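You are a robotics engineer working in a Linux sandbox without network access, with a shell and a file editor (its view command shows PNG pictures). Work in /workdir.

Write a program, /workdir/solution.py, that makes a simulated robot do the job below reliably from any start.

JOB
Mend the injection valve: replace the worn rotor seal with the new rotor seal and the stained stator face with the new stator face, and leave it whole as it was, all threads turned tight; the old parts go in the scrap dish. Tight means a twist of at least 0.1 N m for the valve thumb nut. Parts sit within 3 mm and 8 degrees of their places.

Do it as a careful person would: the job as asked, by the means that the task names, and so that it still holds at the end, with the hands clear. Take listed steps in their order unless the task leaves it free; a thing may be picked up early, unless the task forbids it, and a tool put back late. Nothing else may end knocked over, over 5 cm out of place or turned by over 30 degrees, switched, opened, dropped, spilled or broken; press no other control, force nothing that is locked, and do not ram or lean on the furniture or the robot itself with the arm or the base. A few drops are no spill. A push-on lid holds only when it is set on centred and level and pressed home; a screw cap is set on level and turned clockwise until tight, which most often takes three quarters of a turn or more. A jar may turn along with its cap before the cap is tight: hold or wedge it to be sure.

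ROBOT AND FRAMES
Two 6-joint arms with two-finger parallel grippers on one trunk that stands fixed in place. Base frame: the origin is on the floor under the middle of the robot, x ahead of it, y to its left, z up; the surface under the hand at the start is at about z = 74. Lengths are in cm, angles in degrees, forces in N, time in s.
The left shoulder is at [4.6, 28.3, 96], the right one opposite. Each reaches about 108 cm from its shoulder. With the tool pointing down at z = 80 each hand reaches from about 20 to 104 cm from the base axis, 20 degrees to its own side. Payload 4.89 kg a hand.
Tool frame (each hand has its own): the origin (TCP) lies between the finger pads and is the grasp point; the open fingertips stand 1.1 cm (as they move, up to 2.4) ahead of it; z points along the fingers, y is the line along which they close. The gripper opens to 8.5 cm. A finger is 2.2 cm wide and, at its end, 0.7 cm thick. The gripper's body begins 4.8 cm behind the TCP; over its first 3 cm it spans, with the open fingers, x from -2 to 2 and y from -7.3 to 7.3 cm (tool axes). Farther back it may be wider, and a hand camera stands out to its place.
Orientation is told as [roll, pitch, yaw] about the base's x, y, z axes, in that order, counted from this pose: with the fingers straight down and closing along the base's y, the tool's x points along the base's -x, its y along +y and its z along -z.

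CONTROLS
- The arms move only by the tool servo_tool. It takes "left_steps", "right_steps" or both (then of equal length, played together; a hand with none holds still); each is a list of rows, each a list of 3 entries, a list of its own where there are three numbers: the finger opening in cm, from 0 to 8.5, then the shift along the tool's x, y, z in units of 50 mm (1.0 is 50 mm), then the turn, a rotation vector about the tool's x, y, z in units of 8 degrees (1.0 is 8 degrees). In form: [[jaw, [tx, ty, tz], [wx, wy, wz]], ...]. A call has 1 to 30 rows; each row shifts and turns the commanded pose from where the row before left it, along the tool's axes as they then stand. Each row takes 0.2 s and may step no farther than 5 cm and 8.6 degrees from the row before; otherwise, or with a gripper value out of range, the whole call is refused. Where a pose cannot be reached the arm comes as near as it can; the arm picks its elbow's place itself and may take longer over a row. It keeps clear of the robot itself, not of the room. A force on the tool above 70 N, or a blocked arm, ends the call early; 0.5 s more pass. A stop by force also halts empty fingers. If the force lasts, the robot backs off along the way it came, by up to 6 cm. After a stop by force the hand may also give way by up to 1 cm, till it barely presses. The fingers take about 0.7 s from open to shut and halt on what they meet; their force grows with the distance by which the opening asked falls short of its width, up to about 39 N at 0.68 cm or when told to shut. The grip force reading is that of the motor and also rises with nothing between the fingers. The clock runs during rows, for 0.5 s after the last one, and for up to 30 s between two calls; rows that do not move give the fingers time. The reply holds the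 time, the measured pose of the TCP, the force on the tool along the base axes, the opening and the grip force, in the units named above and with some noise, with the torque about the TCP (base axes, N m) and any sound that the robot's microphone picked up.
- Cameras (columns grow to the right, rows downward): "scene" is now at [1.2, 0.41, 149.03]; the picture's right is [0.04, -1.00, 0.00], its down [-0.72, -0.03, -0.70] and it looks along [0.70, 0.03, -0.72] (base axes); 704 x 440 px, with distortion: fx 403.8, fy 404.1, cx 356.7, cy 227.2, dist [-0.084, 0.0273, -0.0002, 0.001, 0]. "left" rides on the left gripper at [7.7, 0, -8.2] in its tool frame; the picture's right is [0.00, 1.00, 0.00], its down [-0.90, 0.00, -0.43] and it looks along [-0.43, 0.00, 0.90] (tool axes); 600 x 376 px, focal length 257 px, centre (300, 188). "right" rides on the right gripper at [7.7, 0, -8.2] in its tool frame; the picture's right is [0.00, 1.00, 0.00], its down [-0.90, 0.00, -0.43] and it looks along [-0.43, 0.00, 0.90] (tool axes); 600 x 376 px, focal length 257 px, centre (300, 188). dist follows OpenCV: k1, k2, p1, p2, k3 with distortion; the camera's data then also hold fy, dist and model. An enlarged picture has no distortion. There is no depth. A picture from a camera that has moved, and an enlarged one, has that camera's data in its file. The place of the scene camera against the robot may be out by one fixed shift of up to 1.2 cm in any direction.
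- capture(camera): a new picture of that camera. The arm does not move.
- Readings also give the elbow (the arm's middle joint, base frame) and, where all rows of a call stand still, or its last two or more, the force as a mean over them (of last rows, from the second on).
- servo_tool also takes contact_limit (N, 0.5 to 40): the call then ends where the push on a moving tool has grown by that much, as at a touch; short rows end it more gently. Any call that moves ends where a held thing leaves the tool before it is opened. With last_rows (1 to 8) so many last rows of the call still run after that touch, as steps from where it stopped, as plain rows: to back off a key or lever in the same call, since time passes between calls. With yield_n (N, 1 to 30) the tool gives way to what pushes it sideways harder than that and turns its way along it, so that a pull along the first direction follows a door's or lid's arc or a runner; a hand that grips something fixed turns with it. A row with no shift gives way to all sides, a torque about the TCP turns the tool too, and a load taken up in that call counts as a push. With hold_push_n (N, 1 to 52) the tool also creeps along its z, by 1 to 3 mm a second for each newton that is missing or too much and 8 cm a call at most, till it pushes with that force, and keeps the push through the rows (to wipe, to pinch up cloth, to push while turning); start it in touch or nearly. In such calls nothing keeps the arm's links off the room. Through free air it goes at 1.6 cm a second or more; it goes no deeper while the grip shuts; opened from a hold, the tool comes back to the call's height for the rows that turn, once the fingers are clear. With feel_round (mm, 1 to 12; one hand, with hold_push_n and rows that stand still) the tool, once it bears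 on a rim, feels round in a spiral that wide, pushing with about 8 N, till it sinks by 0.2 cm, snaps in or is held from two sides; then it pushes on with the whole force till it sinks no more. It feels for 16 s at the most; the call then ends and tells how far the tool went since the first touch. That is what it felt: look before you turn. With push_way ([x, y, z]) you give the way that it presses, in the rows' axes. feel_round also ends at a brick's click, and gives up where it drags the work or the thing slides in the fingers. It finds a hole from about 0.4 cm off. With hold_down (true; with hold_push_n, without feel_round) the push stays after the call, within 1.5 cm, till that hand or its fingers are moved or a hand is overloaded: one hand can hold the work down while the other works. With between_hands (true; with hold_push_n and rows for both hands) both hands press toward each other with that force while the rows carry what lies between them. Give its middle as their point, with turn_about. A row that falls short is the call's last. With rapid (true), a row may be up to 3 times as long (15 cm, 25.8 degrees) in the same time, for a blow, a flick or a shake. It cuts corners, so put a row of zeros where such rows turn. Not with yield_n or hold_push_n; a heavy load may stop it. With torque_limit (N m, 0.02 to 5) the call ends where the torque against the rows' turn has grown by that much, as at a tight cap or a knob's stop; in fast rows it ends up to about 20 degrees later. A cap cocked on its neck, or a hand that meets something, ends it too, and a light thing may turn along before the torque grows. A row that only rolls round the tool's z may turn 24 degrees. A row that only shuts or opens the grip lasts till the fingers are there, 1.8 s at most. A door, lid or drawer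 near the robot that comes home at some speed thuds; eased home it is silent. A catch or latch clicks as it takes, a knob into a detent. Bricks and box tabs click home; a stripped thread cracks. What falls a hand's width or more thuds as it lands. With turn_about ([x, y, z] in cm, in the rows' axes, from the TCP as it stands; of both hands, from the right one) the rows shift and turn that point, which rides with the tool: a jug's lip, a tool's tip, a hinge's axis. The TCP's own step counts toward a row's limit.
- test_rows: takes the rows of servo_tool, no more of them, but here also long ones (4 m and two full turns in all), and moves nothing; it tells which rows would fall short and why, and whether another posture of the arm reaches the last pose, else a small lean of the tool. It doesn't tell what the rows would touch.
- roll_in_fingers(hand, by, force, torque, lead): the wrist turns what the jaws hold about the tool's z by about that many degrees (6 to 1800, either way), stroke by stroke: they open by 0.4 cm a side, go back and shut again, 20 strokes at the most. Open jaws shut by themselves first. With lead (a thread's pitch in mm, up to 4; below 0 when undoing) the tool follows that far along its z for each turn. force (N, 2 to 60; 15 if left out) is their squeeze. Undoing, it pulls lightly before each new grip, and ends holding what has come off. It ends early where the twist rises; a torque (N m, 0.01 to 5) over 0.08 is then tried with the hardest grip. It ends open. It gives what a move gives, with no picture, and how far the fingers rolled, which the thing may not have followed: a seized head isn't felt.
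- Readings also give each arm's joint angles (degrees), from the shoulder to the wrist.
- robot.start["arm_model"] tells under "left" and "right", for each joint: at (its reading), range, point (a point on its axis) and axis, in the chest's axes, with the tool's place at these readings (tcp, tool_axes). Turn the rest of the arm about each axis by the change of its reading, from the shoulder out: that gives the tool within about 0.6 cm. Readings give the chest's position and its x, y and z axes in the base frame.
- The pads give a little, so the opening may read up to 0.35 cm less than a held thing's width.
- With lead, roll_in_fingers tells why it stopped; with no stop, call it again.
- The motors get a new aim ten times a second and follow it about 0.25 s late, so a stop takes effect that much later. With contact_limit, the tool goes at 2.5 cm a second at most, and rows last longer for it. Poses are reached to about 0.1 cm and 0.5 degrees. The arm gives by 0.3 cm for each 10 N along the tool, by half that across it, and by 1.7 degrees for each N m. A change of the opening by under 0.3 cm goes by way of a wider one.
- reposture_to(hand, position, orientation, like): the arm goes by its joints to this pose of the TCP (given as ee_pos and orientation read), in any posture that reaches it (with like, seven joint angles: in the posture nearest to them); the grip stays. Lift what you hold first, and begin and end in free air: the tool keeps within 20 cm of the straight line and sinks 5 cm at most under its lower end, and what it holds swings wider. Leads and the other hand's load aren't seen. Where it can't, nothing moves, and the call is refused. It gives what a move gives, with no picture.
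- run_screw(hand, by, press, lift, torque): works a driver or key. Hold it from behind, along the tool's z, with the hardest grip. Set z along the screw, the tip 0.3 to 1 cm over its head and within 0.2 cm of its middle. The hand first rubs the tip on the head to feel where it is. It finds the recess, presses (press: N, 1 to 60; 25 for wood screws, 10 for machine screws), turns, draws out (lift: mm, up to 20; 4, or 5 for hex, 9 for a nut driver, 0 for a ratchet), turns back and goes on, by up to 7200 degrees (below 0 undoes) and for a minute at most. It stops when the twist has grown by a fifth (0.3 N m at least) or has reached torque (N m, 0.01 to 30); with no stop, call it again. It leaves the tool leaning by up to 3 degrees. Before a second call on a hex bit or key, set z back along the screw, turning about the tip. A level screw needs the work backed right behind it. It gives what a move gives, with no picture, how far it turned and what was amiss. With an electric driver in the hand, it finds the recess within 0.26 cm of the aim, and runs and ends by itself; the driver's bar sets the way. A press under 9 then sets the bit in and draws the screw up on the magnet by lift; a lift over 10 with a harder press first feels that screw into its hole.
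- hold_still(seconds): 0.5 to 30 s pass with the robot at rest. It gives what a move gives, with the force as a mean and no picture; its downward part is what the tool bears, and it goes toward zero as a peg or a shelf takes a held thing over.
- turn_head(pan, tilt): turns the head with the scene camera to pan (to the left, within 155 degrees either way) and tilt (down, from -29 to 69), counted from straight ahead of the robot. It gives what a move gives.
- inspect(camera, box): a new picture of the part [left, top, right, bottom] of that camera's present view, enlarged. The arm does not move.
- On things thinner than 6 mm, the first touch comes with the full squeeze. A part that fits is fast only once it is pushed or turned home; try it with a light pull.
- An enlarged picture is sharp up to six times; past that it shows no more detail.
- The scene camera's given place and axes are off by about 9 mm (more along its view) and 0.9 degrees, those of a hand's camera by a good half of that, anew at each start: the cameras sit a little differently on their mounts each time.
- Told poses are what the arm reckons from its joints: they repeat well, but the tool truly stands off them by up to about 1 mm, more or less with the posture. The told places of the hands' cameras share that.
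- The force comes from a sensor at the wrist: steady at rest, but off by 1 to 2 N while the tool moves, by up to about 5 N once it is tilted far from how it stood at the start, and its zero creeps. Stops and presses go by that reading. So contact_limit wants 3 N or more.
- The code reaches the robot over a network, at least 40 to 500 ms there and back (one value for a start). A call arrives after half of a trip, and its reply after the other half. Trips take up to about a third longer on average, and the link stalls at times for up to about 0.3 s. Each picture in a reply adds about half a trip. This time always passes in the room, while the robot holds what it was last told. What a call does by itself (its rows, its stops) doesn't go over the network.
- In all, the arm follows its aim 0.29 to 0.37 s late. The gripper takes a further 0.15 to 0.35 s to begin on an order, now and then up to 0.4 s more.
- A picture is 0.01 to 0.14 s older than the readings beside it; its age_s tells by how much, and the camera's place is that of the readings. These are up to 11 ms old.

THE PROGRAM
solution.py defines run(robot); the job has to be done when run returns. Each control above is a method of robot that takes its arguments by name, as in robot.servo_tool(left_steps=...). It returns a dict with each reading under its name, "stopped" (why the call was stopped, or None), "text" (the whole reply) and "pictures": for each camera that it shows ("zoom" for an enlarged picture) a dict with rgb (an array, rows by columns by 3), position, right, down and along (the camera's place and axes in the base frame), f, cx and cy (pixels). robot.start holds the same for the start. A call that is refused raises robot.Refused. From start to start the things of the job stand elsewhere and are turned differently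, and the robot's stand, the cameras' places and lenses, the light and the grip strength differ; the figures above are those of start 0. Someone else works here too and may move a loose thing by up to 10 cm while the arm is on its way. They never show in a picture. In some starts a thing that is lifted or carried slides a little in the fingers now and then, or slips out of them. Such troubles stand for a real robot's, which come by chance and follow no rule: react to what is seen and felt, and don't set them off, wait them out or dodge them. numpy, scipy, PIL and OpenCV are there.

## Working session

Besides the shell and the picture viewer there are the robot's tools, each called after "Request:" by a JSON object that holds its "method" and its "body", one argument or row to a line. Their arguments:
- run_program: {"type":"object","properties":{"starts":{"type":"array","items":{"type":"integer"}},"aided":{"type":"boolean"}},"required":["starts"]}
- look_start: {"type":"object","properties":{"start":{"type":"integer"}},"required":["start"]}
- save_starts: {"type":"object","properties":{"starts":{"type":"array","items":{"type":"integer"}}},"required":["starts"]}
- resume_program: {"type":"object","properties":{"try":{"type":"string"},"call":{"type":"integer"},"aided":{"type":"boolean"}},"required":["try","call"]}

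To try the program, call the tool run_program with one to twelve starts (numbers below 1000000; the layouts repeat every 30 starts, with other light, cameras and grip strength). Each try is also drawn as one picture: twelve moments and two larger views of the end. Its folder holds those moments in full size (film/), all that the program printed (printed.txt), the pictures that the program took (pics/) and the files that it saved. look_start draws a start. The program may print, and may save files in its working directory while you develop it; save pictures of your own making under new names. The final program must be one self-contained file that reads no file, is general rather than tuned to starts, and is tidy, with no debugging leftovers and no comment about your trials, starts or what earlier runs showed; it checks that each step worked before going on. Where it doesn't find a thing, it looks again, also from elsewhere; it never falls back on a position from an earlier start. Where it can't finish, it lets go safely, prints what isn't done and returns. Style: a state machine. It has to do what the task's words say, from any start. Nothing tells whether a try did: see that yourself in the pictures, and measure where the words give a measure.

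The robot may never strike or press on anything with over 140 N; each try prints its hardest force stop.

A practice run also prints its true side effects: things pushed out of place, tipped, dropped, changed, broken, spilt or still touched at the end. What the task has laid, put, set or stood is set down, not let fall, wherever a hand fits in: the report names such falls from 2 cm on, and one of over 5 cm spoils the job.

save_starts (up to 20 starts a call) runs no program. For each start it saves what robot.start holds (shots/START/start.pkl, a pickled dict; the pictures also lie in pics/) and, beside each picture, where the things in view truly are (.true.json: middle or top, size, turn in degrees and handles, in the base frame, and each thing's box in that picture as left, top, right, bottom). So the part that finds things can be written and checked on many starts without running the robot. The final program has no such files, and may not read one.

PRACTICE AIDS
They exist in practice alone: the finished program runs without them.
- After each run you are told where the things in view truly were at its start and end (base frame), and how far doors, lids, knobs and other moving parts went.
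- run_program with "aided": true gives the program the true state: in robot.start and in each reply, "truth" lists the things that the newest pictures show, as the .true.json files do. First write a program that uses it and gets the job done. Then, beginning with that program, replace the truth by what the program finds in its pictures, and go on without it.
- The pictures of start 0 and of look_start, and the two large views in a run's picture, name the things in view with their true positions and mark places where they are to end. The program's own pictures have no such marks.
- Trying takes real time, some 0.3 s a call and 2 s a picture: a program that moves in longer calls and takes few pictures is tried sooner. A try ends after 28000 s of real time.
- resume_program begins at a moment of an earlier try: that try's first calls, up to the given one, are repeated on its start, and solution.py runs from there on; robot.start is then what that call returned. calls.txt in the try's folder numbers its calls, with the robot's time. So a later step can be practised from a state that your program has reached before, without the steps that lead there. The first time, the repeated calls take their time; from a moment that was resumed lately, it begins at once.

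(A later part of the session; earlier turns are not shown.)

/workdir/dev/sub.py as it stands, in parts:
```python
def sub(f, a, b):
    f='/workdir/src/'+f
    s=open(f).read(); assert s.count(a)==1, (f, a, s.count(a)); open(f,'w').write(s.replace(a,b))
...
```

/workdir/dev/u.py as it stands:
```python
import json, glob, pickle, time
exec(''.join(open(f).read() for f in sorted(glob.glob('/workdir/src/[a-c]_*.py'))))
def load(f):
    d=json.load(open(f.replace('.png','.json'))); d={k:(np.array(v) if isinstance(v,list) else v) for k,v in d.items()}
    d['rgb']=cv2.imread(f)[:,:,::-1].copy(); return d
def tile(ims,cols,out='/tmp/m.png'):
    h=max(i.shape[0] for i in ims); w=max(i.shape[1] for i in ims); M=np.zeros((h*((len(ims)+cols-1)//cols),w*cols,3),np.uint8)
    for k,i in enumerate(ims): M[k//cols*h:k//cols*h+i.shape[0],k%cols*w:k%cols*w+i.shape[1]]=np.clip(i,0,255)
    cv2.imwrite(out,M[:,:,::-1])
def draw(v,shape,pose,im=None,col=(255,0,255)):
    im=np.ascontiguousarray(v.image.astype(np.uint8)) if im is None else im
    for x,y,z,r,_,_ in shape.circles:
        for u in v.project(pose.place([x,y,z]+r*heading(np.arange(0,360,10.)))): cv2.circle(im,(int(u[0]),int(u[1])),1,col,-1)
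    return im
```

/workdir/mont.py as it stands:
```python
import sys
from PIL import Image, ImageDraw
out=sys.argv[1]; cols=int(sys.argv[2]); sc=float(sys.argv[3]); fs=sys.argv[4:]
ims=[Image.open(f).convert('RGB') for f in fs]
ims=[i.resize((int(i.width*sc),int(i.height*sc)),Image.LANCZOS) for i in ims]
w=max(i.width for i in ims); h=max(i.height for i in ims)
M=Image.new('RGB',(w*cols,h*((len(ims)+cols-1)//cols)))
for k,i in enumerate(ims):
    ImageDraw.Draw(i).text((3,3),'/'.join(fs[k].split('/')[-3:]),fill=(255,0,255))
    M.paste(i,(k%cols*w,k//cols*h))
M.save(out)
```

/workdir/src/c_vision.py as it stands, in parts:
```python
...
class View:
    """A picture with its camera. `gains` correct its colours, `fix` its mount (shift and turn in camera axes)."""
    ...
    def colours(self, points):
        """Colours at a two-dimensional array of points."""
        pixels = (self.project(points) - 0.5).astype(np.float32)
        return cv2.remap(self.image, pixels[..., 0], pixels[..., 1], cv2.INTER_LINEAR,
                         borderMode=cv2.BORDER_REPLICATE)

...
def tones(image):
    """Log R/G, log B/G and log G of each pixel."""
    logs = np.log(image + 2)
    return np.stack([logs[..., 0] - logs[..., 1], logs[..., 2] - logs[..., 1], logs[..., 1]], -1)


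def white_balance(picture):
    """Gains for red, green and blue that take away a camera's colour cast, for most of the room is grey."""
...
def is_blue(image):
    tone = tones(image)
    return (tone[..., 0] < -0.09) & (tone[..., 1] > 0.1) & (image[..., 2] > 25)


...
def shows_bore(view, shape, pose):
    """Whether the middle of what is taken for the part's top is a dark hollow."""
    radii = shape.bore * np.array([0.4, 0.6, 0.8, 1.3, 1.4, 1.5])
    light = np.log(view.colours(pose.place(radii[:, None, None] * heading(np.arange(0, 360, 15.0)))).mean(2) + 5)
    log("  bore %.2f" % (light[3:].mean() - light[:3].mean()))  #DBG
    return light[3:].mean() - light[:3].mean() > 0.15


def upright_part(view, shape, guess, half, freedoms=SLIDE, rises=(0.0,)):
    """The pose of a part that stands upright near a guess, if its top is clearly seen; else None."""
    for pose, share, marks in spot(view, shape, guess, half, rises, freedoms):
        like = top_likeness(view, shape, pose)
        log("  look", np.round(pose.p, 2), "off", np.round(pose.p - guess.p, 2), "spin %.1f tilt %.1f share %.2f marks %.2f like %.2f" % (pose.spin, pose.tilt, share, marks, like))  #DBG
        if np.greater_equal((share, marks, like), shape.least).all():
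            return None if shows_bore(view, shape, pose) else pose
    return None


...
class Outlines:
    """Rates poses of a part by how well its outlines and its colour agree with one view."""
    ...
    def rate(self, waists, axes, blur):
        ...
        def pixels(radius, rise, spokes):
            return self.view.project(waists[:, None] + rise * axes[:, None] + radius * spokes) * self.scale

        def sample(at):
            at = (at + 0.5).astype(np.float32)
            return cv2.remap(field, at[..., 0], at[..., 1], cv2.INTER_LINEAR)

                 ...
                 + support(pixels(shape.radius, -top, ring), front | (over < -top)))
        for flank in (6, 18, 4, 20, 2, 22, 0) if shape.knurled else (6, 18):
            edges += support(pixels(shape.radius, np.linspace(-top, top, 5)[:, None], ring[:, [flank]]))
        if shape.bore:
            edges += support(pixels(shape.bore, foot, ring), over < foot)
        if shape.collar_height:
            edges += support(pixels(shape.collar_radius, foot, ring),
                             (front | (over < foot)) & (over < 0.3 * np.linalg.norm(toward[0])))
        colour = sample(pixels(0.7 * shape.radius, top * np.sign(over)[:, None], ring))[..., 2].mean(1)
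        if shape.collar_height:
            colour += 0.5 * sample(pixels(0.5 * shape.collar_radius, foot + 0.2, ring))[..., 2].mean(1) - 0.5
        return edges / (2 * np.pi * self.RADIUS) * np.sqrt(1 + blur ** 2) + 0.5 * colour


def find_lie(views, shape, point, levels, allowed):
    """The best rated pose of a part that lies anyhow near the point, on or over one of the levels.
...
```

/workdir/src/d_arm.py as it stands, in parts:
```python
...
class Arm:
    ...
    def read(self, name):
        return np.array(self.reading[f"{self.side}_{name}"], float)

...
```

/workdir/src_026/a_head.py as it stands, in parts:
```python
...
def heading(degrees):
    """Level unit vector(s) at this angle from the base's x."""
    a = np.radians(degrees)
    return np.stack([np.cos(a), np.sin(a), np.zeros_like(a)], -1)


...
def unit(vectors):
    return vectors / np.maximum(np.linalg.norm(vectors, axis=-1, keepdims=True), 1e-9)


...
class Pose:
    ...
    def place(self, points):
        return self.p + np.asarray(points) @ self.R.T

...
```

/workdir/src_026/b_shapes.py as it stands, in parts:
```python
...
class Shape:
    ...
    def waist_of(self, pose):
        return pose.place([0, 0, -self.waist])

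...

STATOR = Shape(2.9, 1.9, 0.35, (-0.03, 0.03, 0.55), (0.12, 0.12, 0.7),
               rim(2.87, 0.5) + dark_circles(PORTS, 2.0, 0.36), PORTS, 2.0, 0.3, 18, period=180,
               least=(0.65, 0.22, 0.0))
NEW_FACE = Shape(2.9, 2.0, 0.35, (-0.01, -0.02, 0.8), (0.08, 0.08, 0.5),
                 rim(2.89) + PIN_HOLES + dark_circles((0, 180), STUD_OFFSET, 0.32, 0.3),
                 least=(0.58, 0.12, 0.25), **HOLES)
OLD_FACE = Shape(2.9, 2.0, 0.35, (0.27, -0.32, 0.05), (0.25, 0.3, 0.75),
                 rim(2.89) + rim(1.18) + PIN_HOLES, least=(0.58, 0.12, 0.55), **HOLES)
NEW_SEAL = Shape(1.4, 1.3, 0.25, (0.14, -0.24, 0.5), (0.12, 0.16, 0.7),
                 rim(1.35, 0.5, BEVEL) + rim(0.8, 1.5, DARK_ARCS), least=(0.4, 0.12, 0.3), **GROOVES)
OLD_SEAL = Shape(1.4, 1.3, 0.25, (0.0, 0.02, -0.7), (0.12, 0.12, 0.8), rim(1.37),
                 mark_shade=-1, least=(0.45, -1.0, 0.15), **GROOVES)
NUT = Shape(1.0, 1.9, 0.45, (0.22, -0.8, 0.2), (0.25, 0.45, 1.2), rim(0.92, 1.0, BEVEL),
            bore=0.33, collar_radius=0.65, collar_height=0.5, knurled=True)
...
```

```bash
cd /workdir; sed -n 519,540p runs/026_start121/log.txt | cut -c1-190; echo ...; sed -n 594,700p runs/026_start121/log.txt | cut -c1-190
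```

```text
STATE approach stator left
    .l t678 n4  [59.97, -2.17, 90.87] [0.1, 0.1, -22.6] e [-0.04  0.02 -0.07] F [0.6, -0.4, 0.1] Mz 0.02 w 7.45
    .l t680 n1  [60.05, -2.22, 90.92] [-0.2, -0.1, -28.0] e [ 0.03  0.03 -0.02] F [0.9, 0.3, -0.1] Mz 0.0 w 8.51
  look [62.1   1.82 76.44] off [2.08 4.07 0.  ] spin 52.4 tilt 0.0 share 0.13 marks 0.12 like 0.00
  look [61.99  1.05 76.44] off [1.97 3.29 0.  ] spin 55.5 tilt 0.0 share 0.07 marks 0.07 like 0.00
  look [61.76 -2.13 76.44] off [1.74 0.11 0.  ] spin -12.3 tilt 0.0 share 0.00 marks 0.00 like 0.00
    .l t683 n6  [60.0, -2.23, 90.91] [0.0, -0.1, -148.2] e [-0.03  0.01 -0.02] F [0.7, -1.0, 0.3] Mz 0.0 w 8.51
    .l t684 n1  [60.0, -2.22, 90.92] [0.1, -0.1, -148.0] e [-0.02  0.03 -0.02] F [0.7, -1.3, 0.4] Mz 0.01 w 8.51
  look [56.18 -3.57 76.44] off [-3.84 -1.32  0.  ] spin -74.5 tilt 0.0 share 0.11 marks 0.04 like 0.00
  look [56.91 -5.51 76.44] off [-3.12 -3.26  0.  ] spin 78.5 tilt 0.0 share 0.06 marks 0.02 like 0.00
  look [58.32  1.69 76.44] off [-1.7   3.94  0.  ] spin -76.8 tilt 0.0 share 0.00 marks 0.01 like 0.00
    .l t688 n11  [60.01, -2.2, 90.9] [0.1, 0.2, 91.9] e [-0.01  0.04 -0.03] F [0.9, -1.0, -0.6] Mz 0.01 w 8.51
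    .l t689 n1  [60.01, -2.2, 90.9] [0.1, 0.2, 91.7] e [-0.01  0.05 -0.04] F [0.9, -0.8, -0.4] Mz 0.01 w 8.51
  look [62.55  1.2  76.44] off [2.52 3.45 0.  ] spin 45.7 tilt 0.0 share 0.16 marks 0.13 like 0.00
  look [56.26 -6.64 76.44] off [-3.76 -4.39  0.  ] spin 73.6 tilt 0.0 share 0.08 marks 0.02 like 0.00
  look [62.48 -3.13 76.44] off [ 2.46 -0.88  0.  ] spin 71.5 tilt 0.0 share 0.00 marks 0.02 like 0.00
  lie [61.56 -8.61 76.15] [ 0.04  0.08 -1.  ] rating 1.10
  look [61.56 -8.77 76.44] off [ 0.01 -0.16  0.  ] spin 82.5 tilt 0.0 share 0.98 marks 0.36 like 0.86
  bore 0.00
STATE found stator left
STATE pick_up stator left
  room 1.6 1.2 90
...
STATE approach stator left
    .l t770 n7  [71.49, 23.07, 90.93] [0.3, -0.1, -5.7] e [-0.05  0.02 -0.03] F [0.7, 0.2, 0.1] Mz 0.02 w 8.51
    .l t770 n1  [71.19, 22.85, 90.94] [0.2, -0.1, -5.3] e [-0.03 -0.03  0.  ] F [0.7, -0.1, -0.3] Mz 0.02 w 8.51
    .l t772 n3  [71.22, 22.87, 83.54] [0.2, 0.0, -5.3] e [ 0.   -0.01  0.  ] F [0.4, -0.4, 0.7] Mz 0.04 w 8.51
      TRUE valve stator [71.3, 22.9, 75.5] -111.0 180
    .l t774 n3  [71.15, 22.87, 90.92] [0.2, -0.1, -4.8] e [-0.07 -0.01 -0.02] F [1.1, -0.2, 0.3] Mz 0.01 w 8.51
    .l t776 n6  [71.16, 22.87, 90.92] [0.1, -0.1, -125.3] e [-0.04 -0.01 -0.01] F [1.0, -0.5, 0.2] Mz 0.03 w 8.51
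    .l t777 n1  [71.15, 22.87, 90.92] [0.1, -0.1, -125.1] e [-0.07 -0.01 -0.02] F [0.6, 0.0, 0.3] Mz 0.03 w 8.51
    .l t778 n3  [71.24, 22.86, 83.57] [0.1, -0.1, -125.1] e [ 0.02 -0.02  0.03] F [0.7, -0.1, 0.7] Mz 0.03 w 8.51
    .l t781 n3  [71.22, 22.91, 90.88] [0.2, -0.1, -125.1] e [-0.    0.03 -0.06] F [0.2, -0.6, 0.6] Mz 0.02 w 8.51
    .l t784 n11  [71.22, 22.91, 90.91] [-0.1, 0.0, 115.3] e [-0.    0.03 -0.01] F [0.9, -0.1, 0.0] Mz 0.02 w 8.51
    .l t785 n1  [71.22, 22.91, 90.92] [-0.1, 0.0, 115.2] e [ 0.    0.03 -0.02] F [1.2, -0.5, 0.2] Mz 0.03 w 8.51
    .l t786 n3  [71.19, 22.84, 83.49] [-0.1, 0.0, 115.2] e [-0.03 -0.04 -0.05] F [1.0, -0.7, 0.6] Mz 0.03 w 8.51
  lie [71.24 22.9  75.74] [-0.  0. -1.] rating 1.41
  look [71.29 22.9  76.44] off [ 0.06 -0.    0.  ] spin -51.0 tilt 0.0 share 0.55 marks 0.16 like 0.95
  look [70.62 22.65 76.44] off [-0.62 -0.25  0.  ] spin -61.1 tilt 0.0 share 0.10 marks 0.09 like 0.85
  look [70.62 22.65 76.44] off [-0.62 -0.25  0.  ] spin -61.1 tilt 0.0 share 0.10 marks 0.09 like 0.85
  look [71.29 22.86 76.44] off [ 0.05 -0.04  0.  ] spin -51.3 tilt 0.0 share 0.52 marks 0.16 like 0.97
  look [71.12 22.71 76.44] off [-0.12 -0.19  0.  ] spin -38.6 tilt 0.0 share 0.14 marks 0.13 like 0.96
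  look [71.12 22.71 76.44] off [-0.12 -0.19  0.  ] spin -38.6 tilt 0.0 share 0.14 marks 0.13 like 0.96
  look [71.29 22.82 76.44] off [ 0.05 -0.08  0.  ] spin 8.6 tilt 0.0 share 0.55 marks 0.18 like 0.96
  look [71.29 22.82 76.44] off [ 0.05 -0.08  0.  ] spin 8.6 tilt 0.0 share 0.55 marks 0.18 like 0.96
  look [71.29 22.82 76.44] off [ 0.05 -0.07  0.  ] spin 8.6 tilt 0.0 share 0.55 marks 0.18 like 0.96
STATE found stator left
STATE pick_up stator left
  awkward 1.2 -150 0 [7.2 5.8]
    .l t791 n3  [71.2, 22.88, 90.96] [-0.1, 0.0, 115.2] e [-0.01  0.01  0.02] F [0.8, -0.4, 0.2] Mz 0.01 w 8.51
    .l t794 n12  [71.2, 22.87, 90.92] [0.1, 0.0, -150.3] e [-0.01 -0.   -0.02] F [0.7, -0.6, 0.7] Mz 0.02 w 7.2
    .l t796 n1  [71.2, 22.87, 90.92] [0.1, 0.0, -150.1] e [-0.04 -0.03 -0.02] F [0.6, -0.6, 0.4] Mz 0.02 w 7.2
    .l t797 n4  [71.23, 22.89, 80.18] [0.1, -0.1, -150.1] e [-0.01 -0.01 -0.02] F [0.6, -0.9, 0.1] Mz 0.02 w 7.2
    .l t798 n1  [71.24, 22.87, 79.04] [0.1, 0.0, -150.1] e [ 0.   -0.03  0.04] F [0.0, -0.3, 0.3] Mz 0.02 w 7.2
    .l t800 n8 c5 [71.24, 22.93, 76.74] [0.1, 0.0, -150.1] e [ 0.    0.03 -0.06] F [0.2, -0.5, 0.2] Mz 0.01 w 7.2
    .l t802 n1  [71.26, 22.89, 76.78] [-0.1, 0.1, -150.1] e [ 0.02 -0.01 -0.02] F [0.9, -0.7, 0.3] Mz 0.03 w 5.76
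    .l t804 n5 c8 [71.21, 22.96, 77.97] [-0.2, 0.1, -150.1] e [-0.03  0.06 -0.03] F [0.1, -0.9, -3.8] Mz 0.01 w 5.76
    .l t806 n9  [71.26, 22.95, 90.9] [-0.2, 0.1, -150.1] e [ 0.02  0.05 -0.04] F [0.5, -0.8, -3.4] Mz 0.0 w 5.76
STATE deliver stator left
STATE stand_up stator left
      TRUE valve stator [71.2, 22.9, 89.7] -111.0 180
      TRUE valve stator [71.3, 22.9, 89.7] -111.0 180
  test_rows 15 every row is in reach
    .l t813 n29  [71.22, 22.92, 90.92] [0.0, 0.2, 85.2] e [ 0.    0.05 -0.02] F [0.4, -0.8, -3.0] Mz 0.02 w 5.76
    .l t815 n4  [71.23, 22.92, 79.77] [0.0, 0.2, 85.1] e [ 0.01  0.05 -0.02] F [0.1, -0.1, -2.9] Mz 0.02 w 5.76
    .l t816 n5 c5 [71.28, 22.92, 77.26] [0.0, 0.2, 85.1] e [ 0.06  0.05 -0.03] F [0.8, -0.9, -3.0] Mz 0.01 w 5.76
    .l t818 n12 c3 [71.28, 22.92, 76.76] [0.1, 0.1, 85.1] e [0.06 0.05 0.87] F [0.4, -1.3, -2.0] Mz 0.03 w 5.76 stopped in row 7 (left hand): the force on the tool changed by as much as was 
    .l t820 n1  [71.28, 22.92, 76.77] [0.1, 0.2, 85.1] e [0.   0.   0.01] F [0.6, -0.6, 0.5] Mz 0.0 w 6.8
    .l t821 n1  [71.21, 22.94, 78.32] [0.1, 0.2, 85.1] e [-0.07  0.02 -0.04] F [-0.3, 0.3, -0.7] Mz 0.01 w 6.8
    .l t822 n5  [71.19, 22.32, 78.6] [-0.3, -34.9, 85.4] e [ 0.02 -0.04  0.03] F [-0.7, -1.5, 1.4] Mz -0.04 w 6.8
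    .l t825 n11 c4 [71.19, 22.46, 76.97] [-0.2, -34.9, 85.4] e [ 0.02  0.1  -0.  ] F [-0.9, -1.4, 1.2] Mz -0.04 w 6.8
    .l t828 n1  [71.21, 22.33, 77.0] [-0.2, -35.0, 84.9] e [ 0.04 -0.03  0.03] F [-1.3, -2.0, 0.7] Mz -0.11 w 5.76
    .l t829 n3  [71.19, 22.38, 79.48] [-0.2, -35.0, 84.9] e [0.02 0.02 0.01] F [-0.2, -1.0, -3.2] Mz -0.02 w 5.76
    .l t832 n11  [71.35, 24.39, 80.52] [0.3, 54.7, 85.3] e [0.   0.03 0.06] F [1.7, 0.7, -4.5] Mz -0.18 w 5.76
    .l t834 n5 c5 [71.36, 24.41, 78.48] [0.3, 54.7, 85.2] e [0.01 0.05 0.02] F [2.4, 1.1, -4.0] Mz -0.23 w 5.76
    .l t836 n12 c3 [71.37, 24.4, 78.07] [0.3, 54.7, 85.2] e [0.02 0.04 1.01] F [2.3, 1.0, -3.9] Mz -0.24 w 5.76 stopped in row 6 (left hand): the force on the tool changed by as much as was 
    .l t837 n1  [71.38, 24.39, 78.08] [0.3, 54.7, 85.2] e [ 0.01 -0.01  0.01] F [2.0, 0.0, -0.2] Mz -0.22 w 6.8
    .l t838 n1  [71.29, 24.36, 79.66] [0.2, 54.7, 85.2] e [-0.08 -0.04 -0.01] F [2.3, 0.6, -1.0] Mz -0.25 w 6.8
    .l t841 n11  [71.16, 21.59, 80.45] [-0.6, -34.3, 85.3] e [ 0.05 -0.02  0.14] F [-0.9, -1.2, 3.2] Mz -0.01 w 6.8
    .l t842 n1  [71.08, 21.52, 80.38] [0.1, -34.1, 85.0] e [-0.03 -0.09  0.07] F [-0.4, -0.8, 5.3] Mz 0.01 w 6.8
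    .l t843 n1  [71.08, 21.6, 80.41] [-0.4, -34.4, 85.3] e [-0.03 -0.01  0.1 ] F [-1.3, -0.4, 6.4] Mz -0.09 w 6.8
    .l t844 n1  [71.1, 21.61, 80.42] [-0.3, -34.5, 85.2] e [-0.01 -0.    0.11] F [-1.4, -0.5, 7.0] Mz -0.12 w 6.8
    .l t845 n1  [71.15, 21.59, 80.4] [0.3, -34.6, 84.6] e [ 0.04 -0.02  0.09] F [-1.6, 0.0, 8.5] Mz -0.16 w 6.8
    .l t846 n1  [71.08, 21.57, 80.41] [-0.2, -34.7, 85.3] e [-0.03 -0.04  0.1 ] F [-2.0, 0.2, 9.1] Mz -0.18 w 6.8
    .l t847 n11 c4 [71.1, 21.55, 80.24] [-0.5, -33.6, 85.3] e [-0.01 -0.06  1.53] F [-1.2, -1.2, 2.0] Mz -0.09 w 6.8 stopped in row 4 (left hand): the force on the tool changed by as much as
    .l t849 n1  [71.21, 21.46, 80.5] [-0.7, -34.1, 85.2] e [ 0.11 -0.09  0.26] F [1.6, -3.6, 5.6] Mz -0.06 w 5.28
    .l t851 n1  [71.23, 21.39, 80.64] [-0.9, -34.1, 85.2] e [ 0.13 -0.16  0.4 ] F [-1.1, -1.5, 0.9] Mz -0.07 w 6.8
SETBACK the fingers shut to 5.3 cm on the stator
STATE next_step stator left
STATE approach stator left
    .l t855 n4  [71.17, 21.51, 90.52] [-0.4, -34.3, 85.3] e [-0.06  0.12 -0.42] F [-0.5, -1.4, 0.8] Mz -0.03 w 6.8
    .l t857 n5  [71.18, 21.47, 90.48] [0.1, -0.2, 85.0] e [-0.01 -0.   -0.17] F [-0.3, -0.5, -0.4] Mz 0.01 w 6.8
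    .l t858 n1  [71.18, 21.5, 90.84] [0.2, -0.2, 85.1] e [-0.01  0.03 -0.1 ] F [0.4, -0.5, 0.6] Mz 0.02 w 6.8
    .l t859 n4  [71.18, 21.47, 90.86] [0.0, 0.0, -4.9] e [-0.   -0.01 -0.05] F [0.0, -0.1, 0.4] Mz 0.01 w 8.51
    .l t860 n1  [71.11, 21.94, 90.82] [0.0, 0.1, -5.9] e [-0.02  0.02 -0.12] F [0.3, -0.7, -0.1] Mz 0.01 w 8.47
      TRUE new stator face [71.5, 5.0, 82.6] 90.0 0
      TRUE valve stator [70.8, 23.0, 77.5] 177.0 90
    .l t863 n6  [71.13, 21.93, 90.82] [-0.1, 0.0, -125.9] e [ 0.01  0.01 -0.09] F [0.2, -0.4, -0.3] Mz 0.02 w 8.51
    .l t864 n1  [71.13, 21.92, 90.94] [-0.1, 0.0, -125.8] e [0. 0. 0.] F [0.3, -0.3, 0.0] Mz 0.03 w 8.51
    .l t868 n11  [71.13, 21.91, 90.94] [0.1, -0.1, 114.5] e [ 0.   -0.01  0.  ] F [0.9, -0.8, 0.4] Mz 0.02 w 8.51
    .l t869 n1  [71.13, 21.91, 90.94] [0.1, -0.1, 114.4] e [ 0.   -0.01  0.  ] F [1.1, -0.6, -0.2] Mz 0.02 w 8.47
  lie [70.65 22.76 76.76] [ 0.01  0.51 -0.86] rating 0.46
STATE search stator left
    .l t874 n3  [71.12, 21.9, 90.93] [0.0, -0.1, 66.9] e [-0.01 -0.01 -0.01] F [0.6, -0.7, 0.4] Mz 0.02 w 8.51
    .l t877 n14  [41.95, 45.04, 102.93] [-0.2, -0.2, 0.0] e [-0.05  0.04 -0.07] F [0.4, -1.4, 0.4] Mz 0.01 w 8.47
  leads stator [(0.82, array([84.9, 30.8])), (0.8, array([85.4, 24.8])), (0.72, array([75.9, 41.8])), (0.7, array([61. , 41.6])), (0.75, array([ 85.6, -22.5])), (0.73, array([84.8, -6. ])), 
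    .l t883 n16  [84.93, 30.89, 90.94] [0.0, 0.0, 1.7] e [-0.01  0.07  0.  ] F [0.2, -0.5, -0.2] Mz 0.02 w 8.47
    .l t884 n3  [84.96, 30.9, 83.48] [0.0, 0.1, 1.6] e [ 0.02  0.08 -0.06] F [0.5, -1.2, 1.0] Mz 0.03 w 8.47
    .l t888 n3  [84.93, 30.81, 90.78] [0.0, 0.0, 1.7] e [-0.01 -0.03 -0.16] F [0.3, 0.2, 0.5] Mz 0.01 w 8.47
    .l t890 n6  [84.93, 30.79, 90.86] [-0.1, 0.0, -118.7] e [-0.01 -0.04 -0.04] F [0.8, -0.7, 0.0] Mz 0.02 w 8.51
    .l t891 n1  [84.93, 30.8, 90.86] [0.0, 0.0, -118.5] e [-0.01 -0.02 -0.08] F [0.5, -0.8, -0.3] Mz 0.03 w 8.47
    .l t892 n2  [84.98, 30.78, 85.6] [0.0, 0.0, -118.5] e [ 0.04 -0.04  0.06] F [0.6, -1.0, 0.5] Mz 0.02 w 8.51
    .l t894 n2  [84.97, 30.77, 90.93] [0.0, 0.0, -118.5] e [ 0.02 -0.04 -0.01] F [-0.1, -0.7, 0.7] Mz 0.0 w 8.47
    .l t897 n11  [84.97, 30.77, 90.86] [0.2, -0.1, 121.6] e [ 0.02 -0.03 -0.08] F [0.0, -0.7, 0.8] Mz 0.02 w 8.47
    .l t898 n1  [84.94, 30.87, 90.85] [0.1, -0.1, 121.4] e [ 0.    0.05 -0.09] F [-0.2, -0.8, 0.7] Mz 0.01 w 8.47
    .l t899 n2  [84.99, 30.79, 85.54] [0.1, -0.1, 121.9] e [ 0.05 -0.03  0.  ] F [0.7, -0.2, 0.6] Mz 0.02 w 8.51
  lie [85.03 31.84 79.  ] [-0.98 -0.05  0.19] rating 0.60
    .l t904 n2  [84.95, 30.8, 90.89] [0.1, -0.1, 121.9] e [-0.   -0.02 -0.05] F [1.0, -0.6, 0.7] Mz 0.01 w 8.47
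    .l t906 n5  [84.94, 30.78, 90.93] [0.0, -0.1, 17.6] e [-0.01 -0.03  0.  ] F [0.8, -0.9, 0.6] Mz 0.01 w 8.47
    .l t907 n3  [85.39, 24.85, 90.92] [0.1, -0.1, -2.9] e [-0.03  0.04 -0.02] F [0.1, -0.2, 0.4] Mz 0.01 w 8.47
    .l t908 n3  [85.42, 24.82, 83.53] [0.0, -0.1, -2.8] e [ 0.    0.01 -0.01] F [0.2, -0.2, 1.5] Mz 0.03 w 8.47
    .l t911 n3  [85.4, 24.82, 90.94] [0.0, -0.2, -2.8] e [-0.02  0.01  0.  ] F [0.9, -1.4, 0.1] Mz 0.01 w 8.47
    .l t912 n6  [85.39, 24.81, 90.95] [-0.1, -0.2, -122.5] e [-0.02 -0.    0.01] F [0.1, -0.8, 0.4] Mz 0.0 w 8.51
    .l t914 n1  [85.39, 24.81, 90.96] [-0.1, -0.2, -122.4] e [-0.03  0.    0.02] F [-0.3, -0.7, 0.2] Mz 0.01 w 8.47
    .l t915 n2  [85.45, 24.82, 85.57] [0.0, -0.1, -122.9] e [0.03 0.01 0.03] F [-0.1, -1.0, 0.4] Mz 0.02 w 8.47
    .l t917 n2  [85.41, 24.8, 90.91] [0.0, -0.1, -122.8] e [-0.02 -0.01 -0.03] F [0.2, -0.4, -0.5] Mz 0.01 w 8.47
    .l t920 n11  [85.42, 24.8, 90.91] [0.1, 0.2, 117.6] e [-0.   -0.01 -0.02] F [0.2, -0.7, 0.2] Mz 0.01 w 8.47
    .l t921 n1  [85.41, 24.79, 90.91] [0.1, 0.2, 117.4] e [-0.01 -0.02 -0.03] F [0.2, -1.0, 0.2] Mz 0.01 w 8.47
    .l t922 n2  [85.4, 24.79, 87.55] [0.1, 0.2, 117.4] e [-0.02 -0.02  0.01] F [0.6, -0.4, 0.8] Mz 0.03 w 8.47
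  lie [85.98 20.46 76.84] [ 0.99 -0.02 -0.12] rating 0.49
```

```bash
cd /workdir; grep -n "inspect" runs/026_start121/calls.txt | awk '{print}' | sed -n 1,200p | grep -E " 8[56][0-9]\.| 87[0-9]\." | head; ls runs/026_start121/pics | wc -l; sed -n 1,5p runs/026_start121/calls.txt
```

```text
588:588 861.5 s inspect
592:592 865.5 s inspect
596:596 870.5 s inspect
599:599 877.5 s inspect
600:600 877.6 s inspect
696
1 2.3 s servo_tool
2 5.4 s servo_tool
3 5.5 s capture
4 5.6 s inspect
5 10.4 s servo_tool
```

```bash
cd /workdir; P=runs/026_start121/pics; python3 mont.py /tmp/m.png 2 1 $P/588_zoom.png $P/592_zoom.png $P/596_zoom.png $P/599_zoom.png
```

```text
Traceback (most recent call last):
  File "/workdir/mont.py", line 4, in <module>
    ims=[Image.open(f).convert('RGB') for f in fs]
         ~~~~~~~~~~^^^
FileNotFoundError: [Errno 2] No such file or directory: 'runs/026_start121/pics/588_zoom.png'
```

View /tmp/m.png

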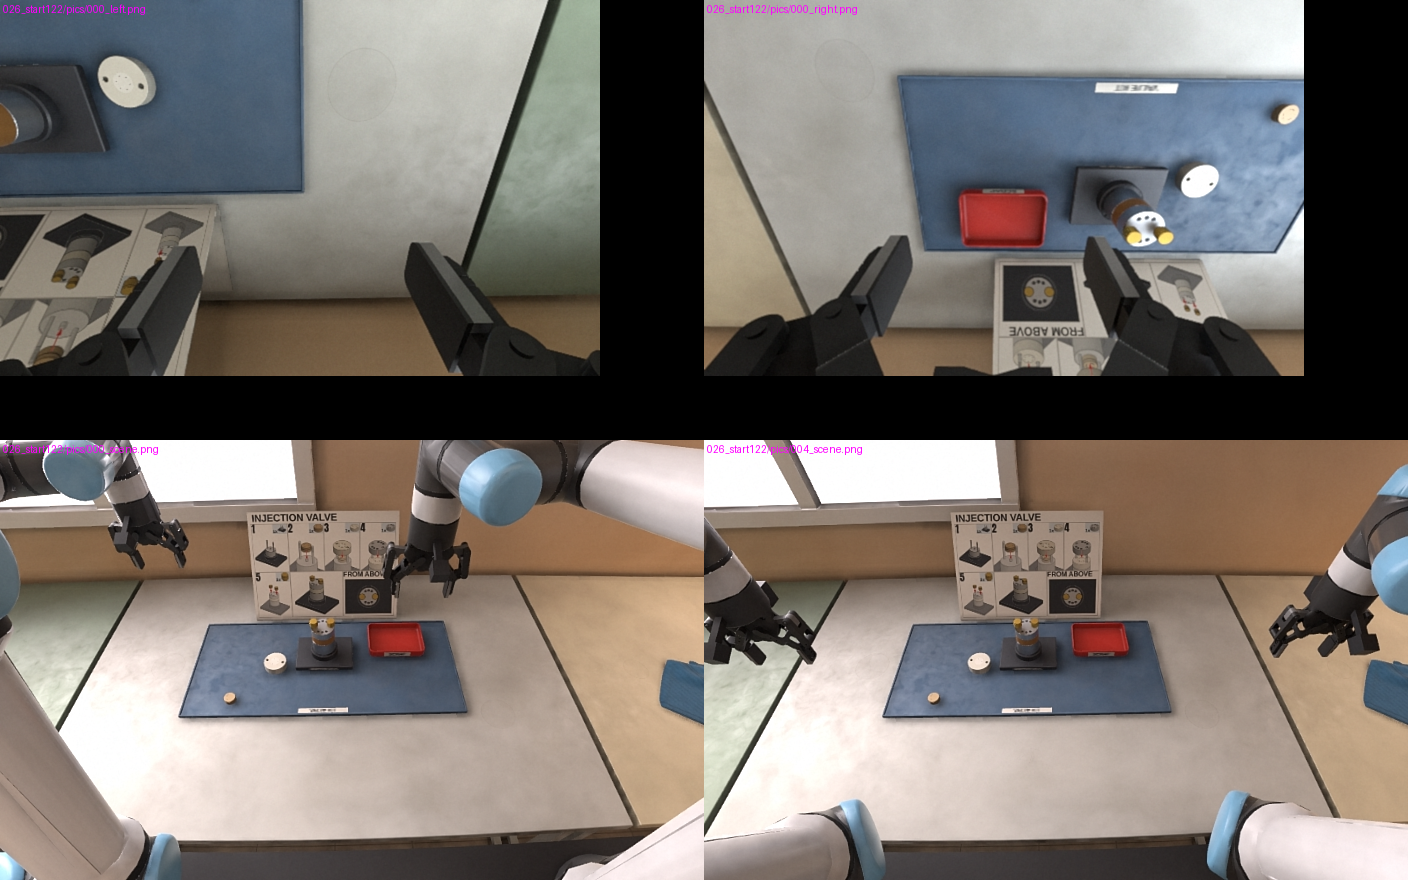

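```bash
cd /workdir; P=runs/026_start121/pics; ls $P | grep png | awk -F_ '$1>570 && $1<610' | tr '\n' ' '; F=$(ls $P | grep png | awk -F_ '$1>584 && $1<602' | head -4 | sed "s#^#$P/#"); python3 mont.py /tmp/m.png 2 1 $F
```

```text
583_zoom.png 589_zoom.png 595_zoom.png 606_zoom.png 607_zoom.png 
```

View /tmp/m.png

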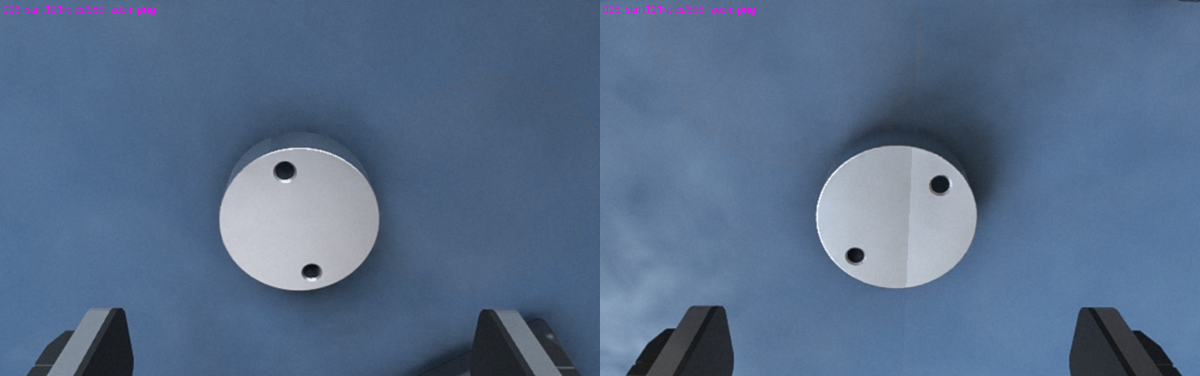

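```bash
cd /workdir; P=runs/026_start121/pics; ls $P | grep png | awk -F_ '$1>606 && $1<680' | tr '\n' ' '; F=$(ls $P | grep png | awk -F_ '$1>610 && $1<680' | head -4 | sed "s#^#$P/#"); python3 mont.py /tmp/m.png 2 1 $F
```

```text
607_zoom.png 642_zoom.png 646_zoom.png 650_zoom.png 653_zoom.png 654_zoom.png 658_zoom.png 664_zoom.png 671_zoom.png 677_zoom.png 
```

View /tmp/m.png

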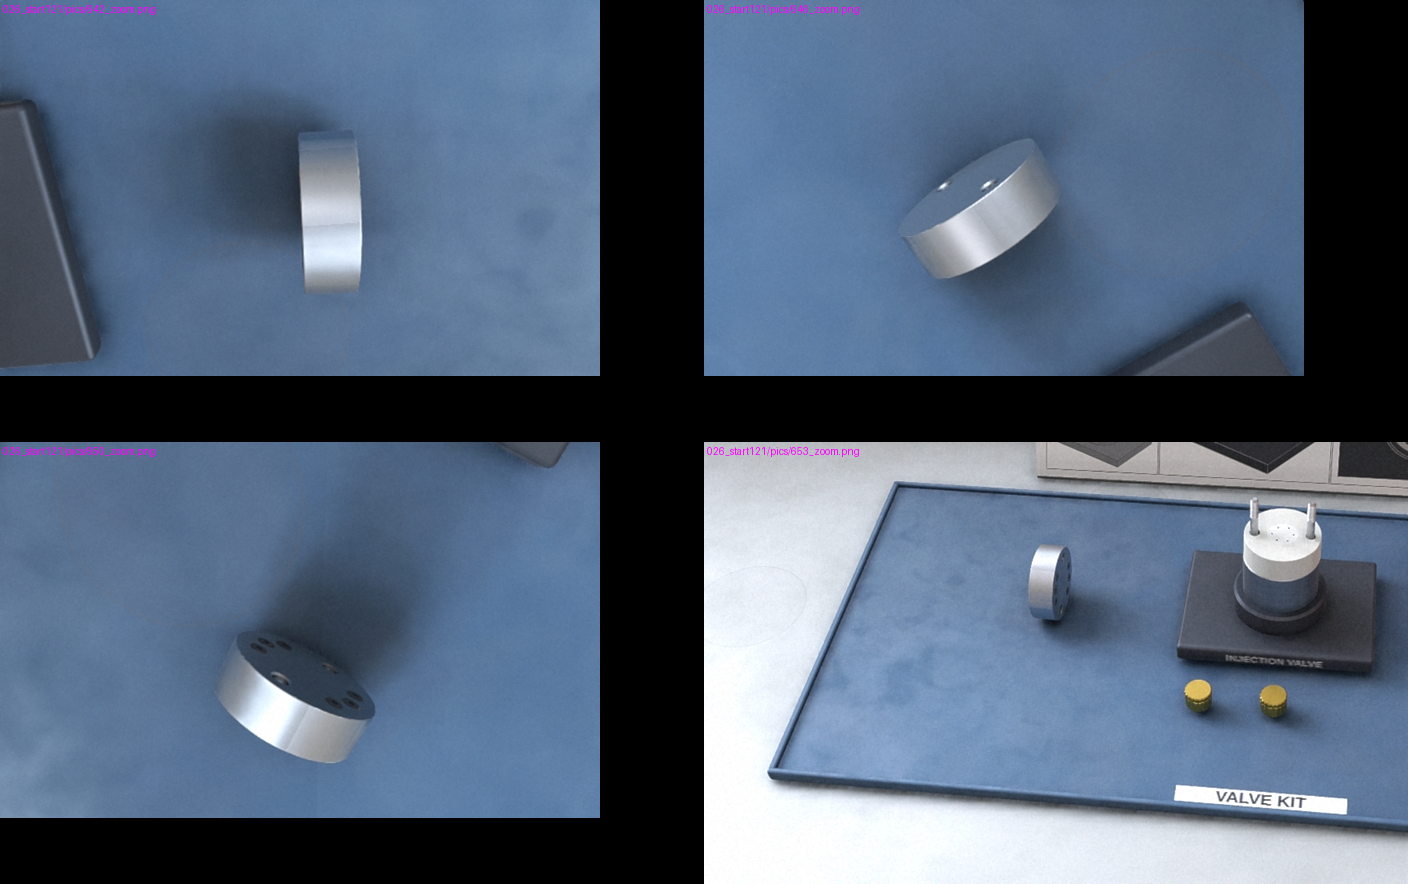

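```bash
cd /workdir; grep "  fix" runs/026_start121/log.txt; cat dev/lie_test.py; cat > /tmp/t.py <<'EOF'
exec(open('/workdir/dev/u.py').read())
import re
def log(*a): print(*a)
R='runs/026_start121'
l=[l for l in open(R+'/log.txt') if l.startswith('  fix')]
for line in l:
    m=re.findall(r'\[([^\]]*)\]',line); fix=np.array([float(x) for x in m[0].split()]+[np.radians(float(x)) for x in m[1].split()])
    g=white_balance(load(R+'/pics/000_left.png'))
    views=[View(load(R+'/pics/%d_zoom.png'%n),g,fix) for n in (642,646,650)]
    pose,r=find_lie(views,STATOR,np.array([71,22,76.5]),[74.55],lambda w:np.ones(len(w),bool))
    print(STATOR.waist_of(pose),pose.R[:,2],r)
    js=[Outlines(v,STATOR,pose.p) for v in views]
    w=np.array([70.8,23,77.45])+np.random.default_rng(0).normal(size=(20000,3))*0.1; ax=unit(np.array([0.05,-1,0])+np.random.default_rng(1).normal(size=(20000,3))*0.04)
    for b in (4,2,0.5):
        rr=np.array([j.rate(w,ax,b) for j in js]); k=rr.mean(0).argmax(); print(b,rr[:,k],w[k],ax[k])
EOF
python3 /tmp/t.py
```

```text
  fix [ 0.38 -0.01  0.11] [ 0.23  0.16 -0.23] [71.49  4.98 85.41] 89.80522931719909 0.007340694569562656
  fix [-0.32 -0.2   0.19] [0.23 0.39 0.15] [71.5   5.   85.44] 90.07486523303655 0.008097722003694685
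exec(open('/workdir/dev/u.py').read())
import sys, multiprocessing as mp
def log(*a): pass
SH={'new rotor seal':NEW_SEAL,'new stator face':NEW_FACE,'stator':STATOR,'stained stator face':OLD_FACE,'worn rotor seal':OLD_SEAL}
def one(f):
    cv2.setNumThreads(1)
    d=pickle.load(open(f,'rb')); shape=SH.get(d['name'],NUT); t=d['truth']
    if not t: return None
    views=[View(p,d['fix']) for p in d['pics']]
    t0=time.time(); pose,r=FIND(views,shape,d); dt=time.time()-t0
    if pose is None: return f,'%s %-8s NONE true tilt %d r %.2f'%(f[5:].replace('_start','/'),d['name'][:8],t['tilt'],r),None,True
    c=pose.p-shape.height/2*pose.R[:,2]; e=c-t['centre']
    te=abs(pose.tilt-t['tilt'])
    if shape is not NUT and (not SIGN or 60<t['tilt']<120): te=min(te,abs(180-pose.tilt-t['tilt']))
    ims=[]
    for v in views[:2]:
        im=np.ascontiguousarray(v.image.astype(np.uint8))
        for rad,z in ((shape.radius,0),(shape.radius,-2*shape.waist),(shape.collar_radius,-shape.height)):
            if rad: cv2.polylines(im,[v.project(pose.place(rad*heading(np.arange(0,360,10.))+z*UP)).astype(np.int32)],True,(255,0,255) if z==0 else (0,255,0),1)
        cc=v.project(np.array(t['centre'])); rr=int((shape.radius*1.3+1.2)/v.pixel_size(d['guess']))
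        ims.append(cv2.resize(cv2.getRectSubPix(im,(2*rr,2*rr),tuple(cc)),(200,200),interpolation=cv2.INTER_AREA))
    bad=np.linalg.norm(e)>0.35 or te>9
    im=np.vstack(ims); cv2.putText(im,f[5:].replace('_start','/'),(2,12),0,0.45,(255,255,0),1)
    return f,'%s %-8s err %s tilt %.0f/%d r %.2f n%d %.1fs'%(f[5:].replace('_start','/'),d['name'][:8],np.round(e,1),pose.tilt,t['tilt'],r,len(views),dt),im,bad
SIGN=False
def ok(d): return lambda w: np.linalg.norm((w-d['truth']['centre'])[:,:2],axis=1)<(1.4 if 'nut' in d['name'] else 99)
def FIND(views,shape,d): return find_lie(views,shape,d['guess'],d['levels'],ok(d))
if len(sys.argv)>1:
    SIGN=True
    def FIND(views,shape,d): return lie_in(views,shape,d['guess'],d['levels'],ok(d)),0
if __name__=='__main__':
    fs=sorted(glob.glob('runs/01[56]_*/s*.pkl'))
    res=[r for r in mp.Pool().map(one,fs) if r]
    for f,l,im,bad in res:
        if bad: print(l)
    good=[l for f,l,im,bad in res if not bad]
    print(len(good),'good of',len(res)); print(sorted(float(l.split(' r ')[1][:4]) for l in good)); print(good[0])
    ims=[im for f,l,im,bad in res if bad and im is not None][:18]
    if ims: tile(ims,9)
[70.37972282 22.69885425 76.60089012] [ 0.09015155  0.43982904 -0.89354525] 0.33087620099642506
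4 [-0.40576176  0.56639882  0.52932929] [70.68337097 22.76779941 77.71909904] [ 1.68052581e-02 -9.99858346e-01 -9.33148219e-04]
2 [-0.31901053  0.71842122 -0.00075864] [70.81117862 22.5505883  77.48104064] [-0.02161698 -0.99964402 -0.01563773]
0.5 [-0.14349603  0.09489031  0.07833699] [70.72138702 22.78268583 77.55272206] [-0.04587545 -0.99806712 -0.04192214]
[70.56295469 22.65160364 77.01412807] [-0.08164686  0.41346622 -0.90685141] 0.468217742608791
4 [0.69014829 1.05500712 0.78020168] [70.76068591 22.98762416 77.60430239] [-0.03126836 -0.99856561  0.04346277]
2 [1.12007804 0.98729899 0.89955859] [70.81137306 23.02244665 77.59472333] [-0.05032109 -0.99850718  0.0212415 ]
0.5 [1.03888195 0.73424032 0.52680678] [70.76105202 23.0720302  77.5168241 ] [-0.04188836 -0.9990558   0.01152714]
```

```bash
cd /workdir; sed -i "s/View(p,d\['fix'\])/View(p,np.ones(3),d['fix'])/" dev/lie_test.py dev/neg_test.py dev/twin_test.py; nproc; (time python3 dev/lie_test.py) 2>&1 | tail -22; python3 dev/neg_test.py known
```

```text
2
015/12/s05.pkl stator   err [ 0.1 -0.1  0.4] tilt 178/180 r 1.52 n3 1.4s
016/13/s05.pkl stator   err [-0.1  0.3 -0. ] tilt 128/90 r 0.83 n2 0.9s
016/3/s05.pkl stator   err [0.2 0.1 0.4] tilt 178/0 r 1.48 n3 1.3s
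016/5/s05.pkl stator   err [ 0.1  0.1 -0.2] tilt 16/67 r 0.70 n2 1.0s
016/6/s05.pkl stator   err [0.1 0.1 0.5] tilt 2/180 r 1.53 n3 1.4s
016/9/s07.pkl worn rot err [-0.1  0.1  0. ] tilt 9/0 r 1.26 n3 1.7s
67 good of 73
[0.86, 1.06, 1.12, 1.15, 1.17, 1.28, 1.29, 1.31, 1.31, 1.33, 1.35, 1.35, 1.36, 1.37, 1.37, 1.37, 1.39, 1.39, 1.39, 1.4, 1.4, 1.41, 1.41, 1.41, 1.43, 1.43, 1.45, 1.47, 1.47, 1.48, 1.48, 1.49, 1.53, 1.55, 1.56, 1.57, 1.58, 1.58, 1.59, 1.59, 1.6, 1.61, 1.61, 1.62, 1.62, 1.65, 1.69, 1.72, 1.74, 1.77, 1.78, 1.78, 1.78, 1.79, 1.79, 1.81, 1.82, 1.82, 1.83, 1.84, 1.85, 1.85, 1.86, 1.86, 1.9, 1.92, 1.94]
015/12/s01.pkl new roto err [ 0.1 -0.1 -0. ] tilt 178/180 r 1.83 n3 1.8s

real	1m18.968s
user	2m16.654s
sys	0m6.039s
336
new rotor seal [(0.38, 0.21, 3), (0.38, 0.1, 3), (0.35, 0.07, 3), (0.35, 0.12, 3), (0.34, 0.05, 2), (0.33, 0.06, 3), (0.3, 0.01, 2), (0.29, 0.03, 3)]
new stator face [(0.59, 0.46, 3), (0.56, 0.49, 3), (0.53, 0.44, 3), (0.52, 0.43, 3), (0.48, 0.42, 3), (0.43, 0.22, 3), (0.42, 0.83, 3), (0.39, 0.9, 3)]
stator [(0.58, 0.55, 3), (0.56, 0.55, 3), (0.54, 0.5, 3), (0.52, 0.46, 3), (0.45, 0.47, 3), (0.43, 0.85, 3), (0.43, 0.71, 3), (0.43, 0.54, 3)]
stained stator face [(0.43, 0.12, 3), (0.38, 0.14, 3), (0.36, 0.07, 3), (0.36, 0.37, 3), (0.31, 0.03, 3), (0.3, 0.0, 3), (0.29, 0.04, 3), (0.29, 0.31, 3)]
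worn rotor seal [(0.7, 0.74, 2), (0.7, 0.72, 2), (0.63, 0.97, 3), (0.63, 0.93, 3), (0.61, 0.96, 3), (0.59, 0.96, 3), (0.58, 0.97, 3), (0.57, 0.98, 3)]
nut [(0.52, 0.94, 3), (0.11, 0.4, 3), (0.09, 0.42, 3), (0.08, 0.03, 3), (-0.01, 0.05, 3), (-0.03, 0.0, 2), (-0.05, 0.07, 3), (-0.13, 0.14, 3)]
```

```bash
cd /workdir; cat > /tmp/e2.py <<'EOF'
exec(open('/workdir/dev/sub.py').read())
sub('c_vision.py','''        colour = sample(pixels(0.7 * shape.radius, top * np.sign(over)[:, None], ring))[..., 2].mean(1)
''','''        face = sample(pixels(0.7 * shape.radius, top * np.sign(over)[:, None], ring))[..., 2].mean(1)
        skyward = np.maximum(ring[:, 1:, 2] - 0.4, 0) * front     # an upright shiny face mirrors the tray instead
        side = (skyward * sample(pixels(shape.radius, 0, ring[:, 1:]))[..., 2]).sum(1) / (skyward.sum(1) + 0.1)
        colour = np.maximum(face, side)
''')
for a,b in (('(-0.03, 0.03, 0.55)','(-0.01, 0.04, 0.55)'),('(-0.01, -0.02, 0.8)','(0.0, -0.01, 0.8)'),('(0.27, -0.32, 0.05)','(0.29, -0.31, 0.05)'),('(0.14, -0.24, 0.5)','(0.16, -0.23, 0.5)'),('(0.0, 0.02, -0.7)','(0.02, 0.03, -0.7)'),('(0.22, -0.8, 0.2)','(0.24, -0.8, 0.2)')):
    sub('b_shapes.py',a,b)
sub('c_vision.py','''            return None if shows_bore(view, shape, pose) else pose
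''','''            log("  tone", shape.colour, np.round(np.median((tones(view.colours(pose.place(shape.top_radius * np.linspace(0.45, 0.9, 6)[:, None, None] * heading(np.arange(0, 360, 6.0))))) - [0, 0, np.log(np.median(view.image[is_blue(view.image)][:, 1]) if is_blue(view.image).sum() > 3200 else 90.0)]).reshape(-1, 3), 0), 3).tolist())  #DBG
            return None if shows_bore(view, shape, pose) else pose
''')
EOF
python3 /tmp/e2.py; python3 /tmp/t.py | tail -4; python3 dev/lie_test.py 2>&1 | tail -22; python3 dev/neg_test.py known
```

```text
[70.59423013 22.66451109 77.01446006] [ 0.06615387 -0.42541666  0.90257649] 0.47001597832201325
4 [0.79108856 1.21235082 0.97805107] [70.72277918 22.92217358 77.42960831] [-0.03330159 -0.99671292  0.07385358]
2 [1.19748576 1.22532259 1.22573641] [70.75149176 22.95730279 77.49999506] [-0.03774906 -0.99804414  0.04982879]
0.5 [1.06880831 1.02388523 0.91838296] [70.68135056 23.03862049 77.55515557] [-5.45043038e-02 -9.98513535e-01  2.21731679e-05]
015/12/s05.pkl stator   err [ 0.1 -0.1  0.4] tilt 178/180 r 1.52 n3 1.6s
016/3/s05.pkl stator   err [0.2 0.1 0.4] tilt 178/0 r 1.49 n3 1.6s
016/6/s05.pkl stator   err [0.1 0.1 0.5] tilt 2/180 r 1.52 n3 1.5s
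016/9/s07.pkl worn rot err [-0.1  0.1  0. ] tilt 9/0 r 1.24 n3 2.1s
69 good of 73
[1.01, 1.14, 1.16, 1.19, 1.28, 1.32, 1.33, 1.35, 1.35, 1.35, 1.36, 1.37, 1.37, 1.37, 1.38, 1.39, 1.39, 1.39, 1.4, 1.4, 1.41, 1.42, 1.44, 1.45, 1.46, 1.48, 1.48, 1.49, 1.5, 1.51, 1.54, 1.55, 1.56, 1.57, 1.57, 1.57, 1.58, 1.58, 1.58, 1.58, 1.6, 1.6, 1.61, 1.62, 1.62, 1.62, 1.63, 1.65, 1.69, 1.72, 1.74, 1.76, 1.78, 1.78, 1.78, 1.78, 1.79, 1.81, 1.81, 1.81, 1.82, 1.83, 1.83, 1.84, 1.86, 1.86, 1.88, 1.92, 1.94]
015/12/s01.pkl new roto err [ 0.1 -0.1 -0. ] tilt 178/180 r 1.83 n3 2.1s
336
new rotor seal [(0.48, 0.21, 3), (0.37, 0.18, 3), (0.36, 0.05, 3), (0.36, 0.08, 3), (0.35, 0.05, 3), (0.34, 0.05, 2), (0.34, 0.08, 3), (0.33, 0.11, 3)]
new stator face [(0.64, 0.44, 3), (0.63, 0.45, 3), (0.63, 0.41, 3), (0.6, 0.42, 3), (0.53, 0.27, 3), (0.48, 0.78, 3), (0.47, 0.94, 3), (0.42, 0.62, 3)]
stator [(0.66, 0.48, 3), (0.64, 0.49, 3), (0.64, 0.52, 3), (0.61, 0.48, 3), (0.48, 0.32, 3), (0.48, 0.48, 3), (0.47, 0.88, 3), (0.42, 0.87, 3)]
stained stator face [(0.44, 0.1, 3), (0.39, 0.31, 3), (0.37, 0.12, 3), (0.36, 0.06, 3), (0.36, 0.16, 2), (0.34, 0.35, 3), (0.32, 0.02, 3), (0.31, 0.08, 3)]
worn rotor seal [(0.7, 0.75, 2), (0.69, 0.71, 2), (0.69, 0.58, 2), (0.65, 0.95, 3), (0.63, 0.96, 3), (0.62, 0.93, 3), (0.62, 0.95, 3), (0.61, 0.18, 3)]
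nut [(0.12, 0.45, 3), (0.1, 0.4, 3), (0.09, 0.03, 3), (0.02, 0.61, 3), (-0.02, 0.05, 3), (-0.02, 0.0, 2), (-0.04, 0.06, 3), (-0.13, 0.14, 3)]
```

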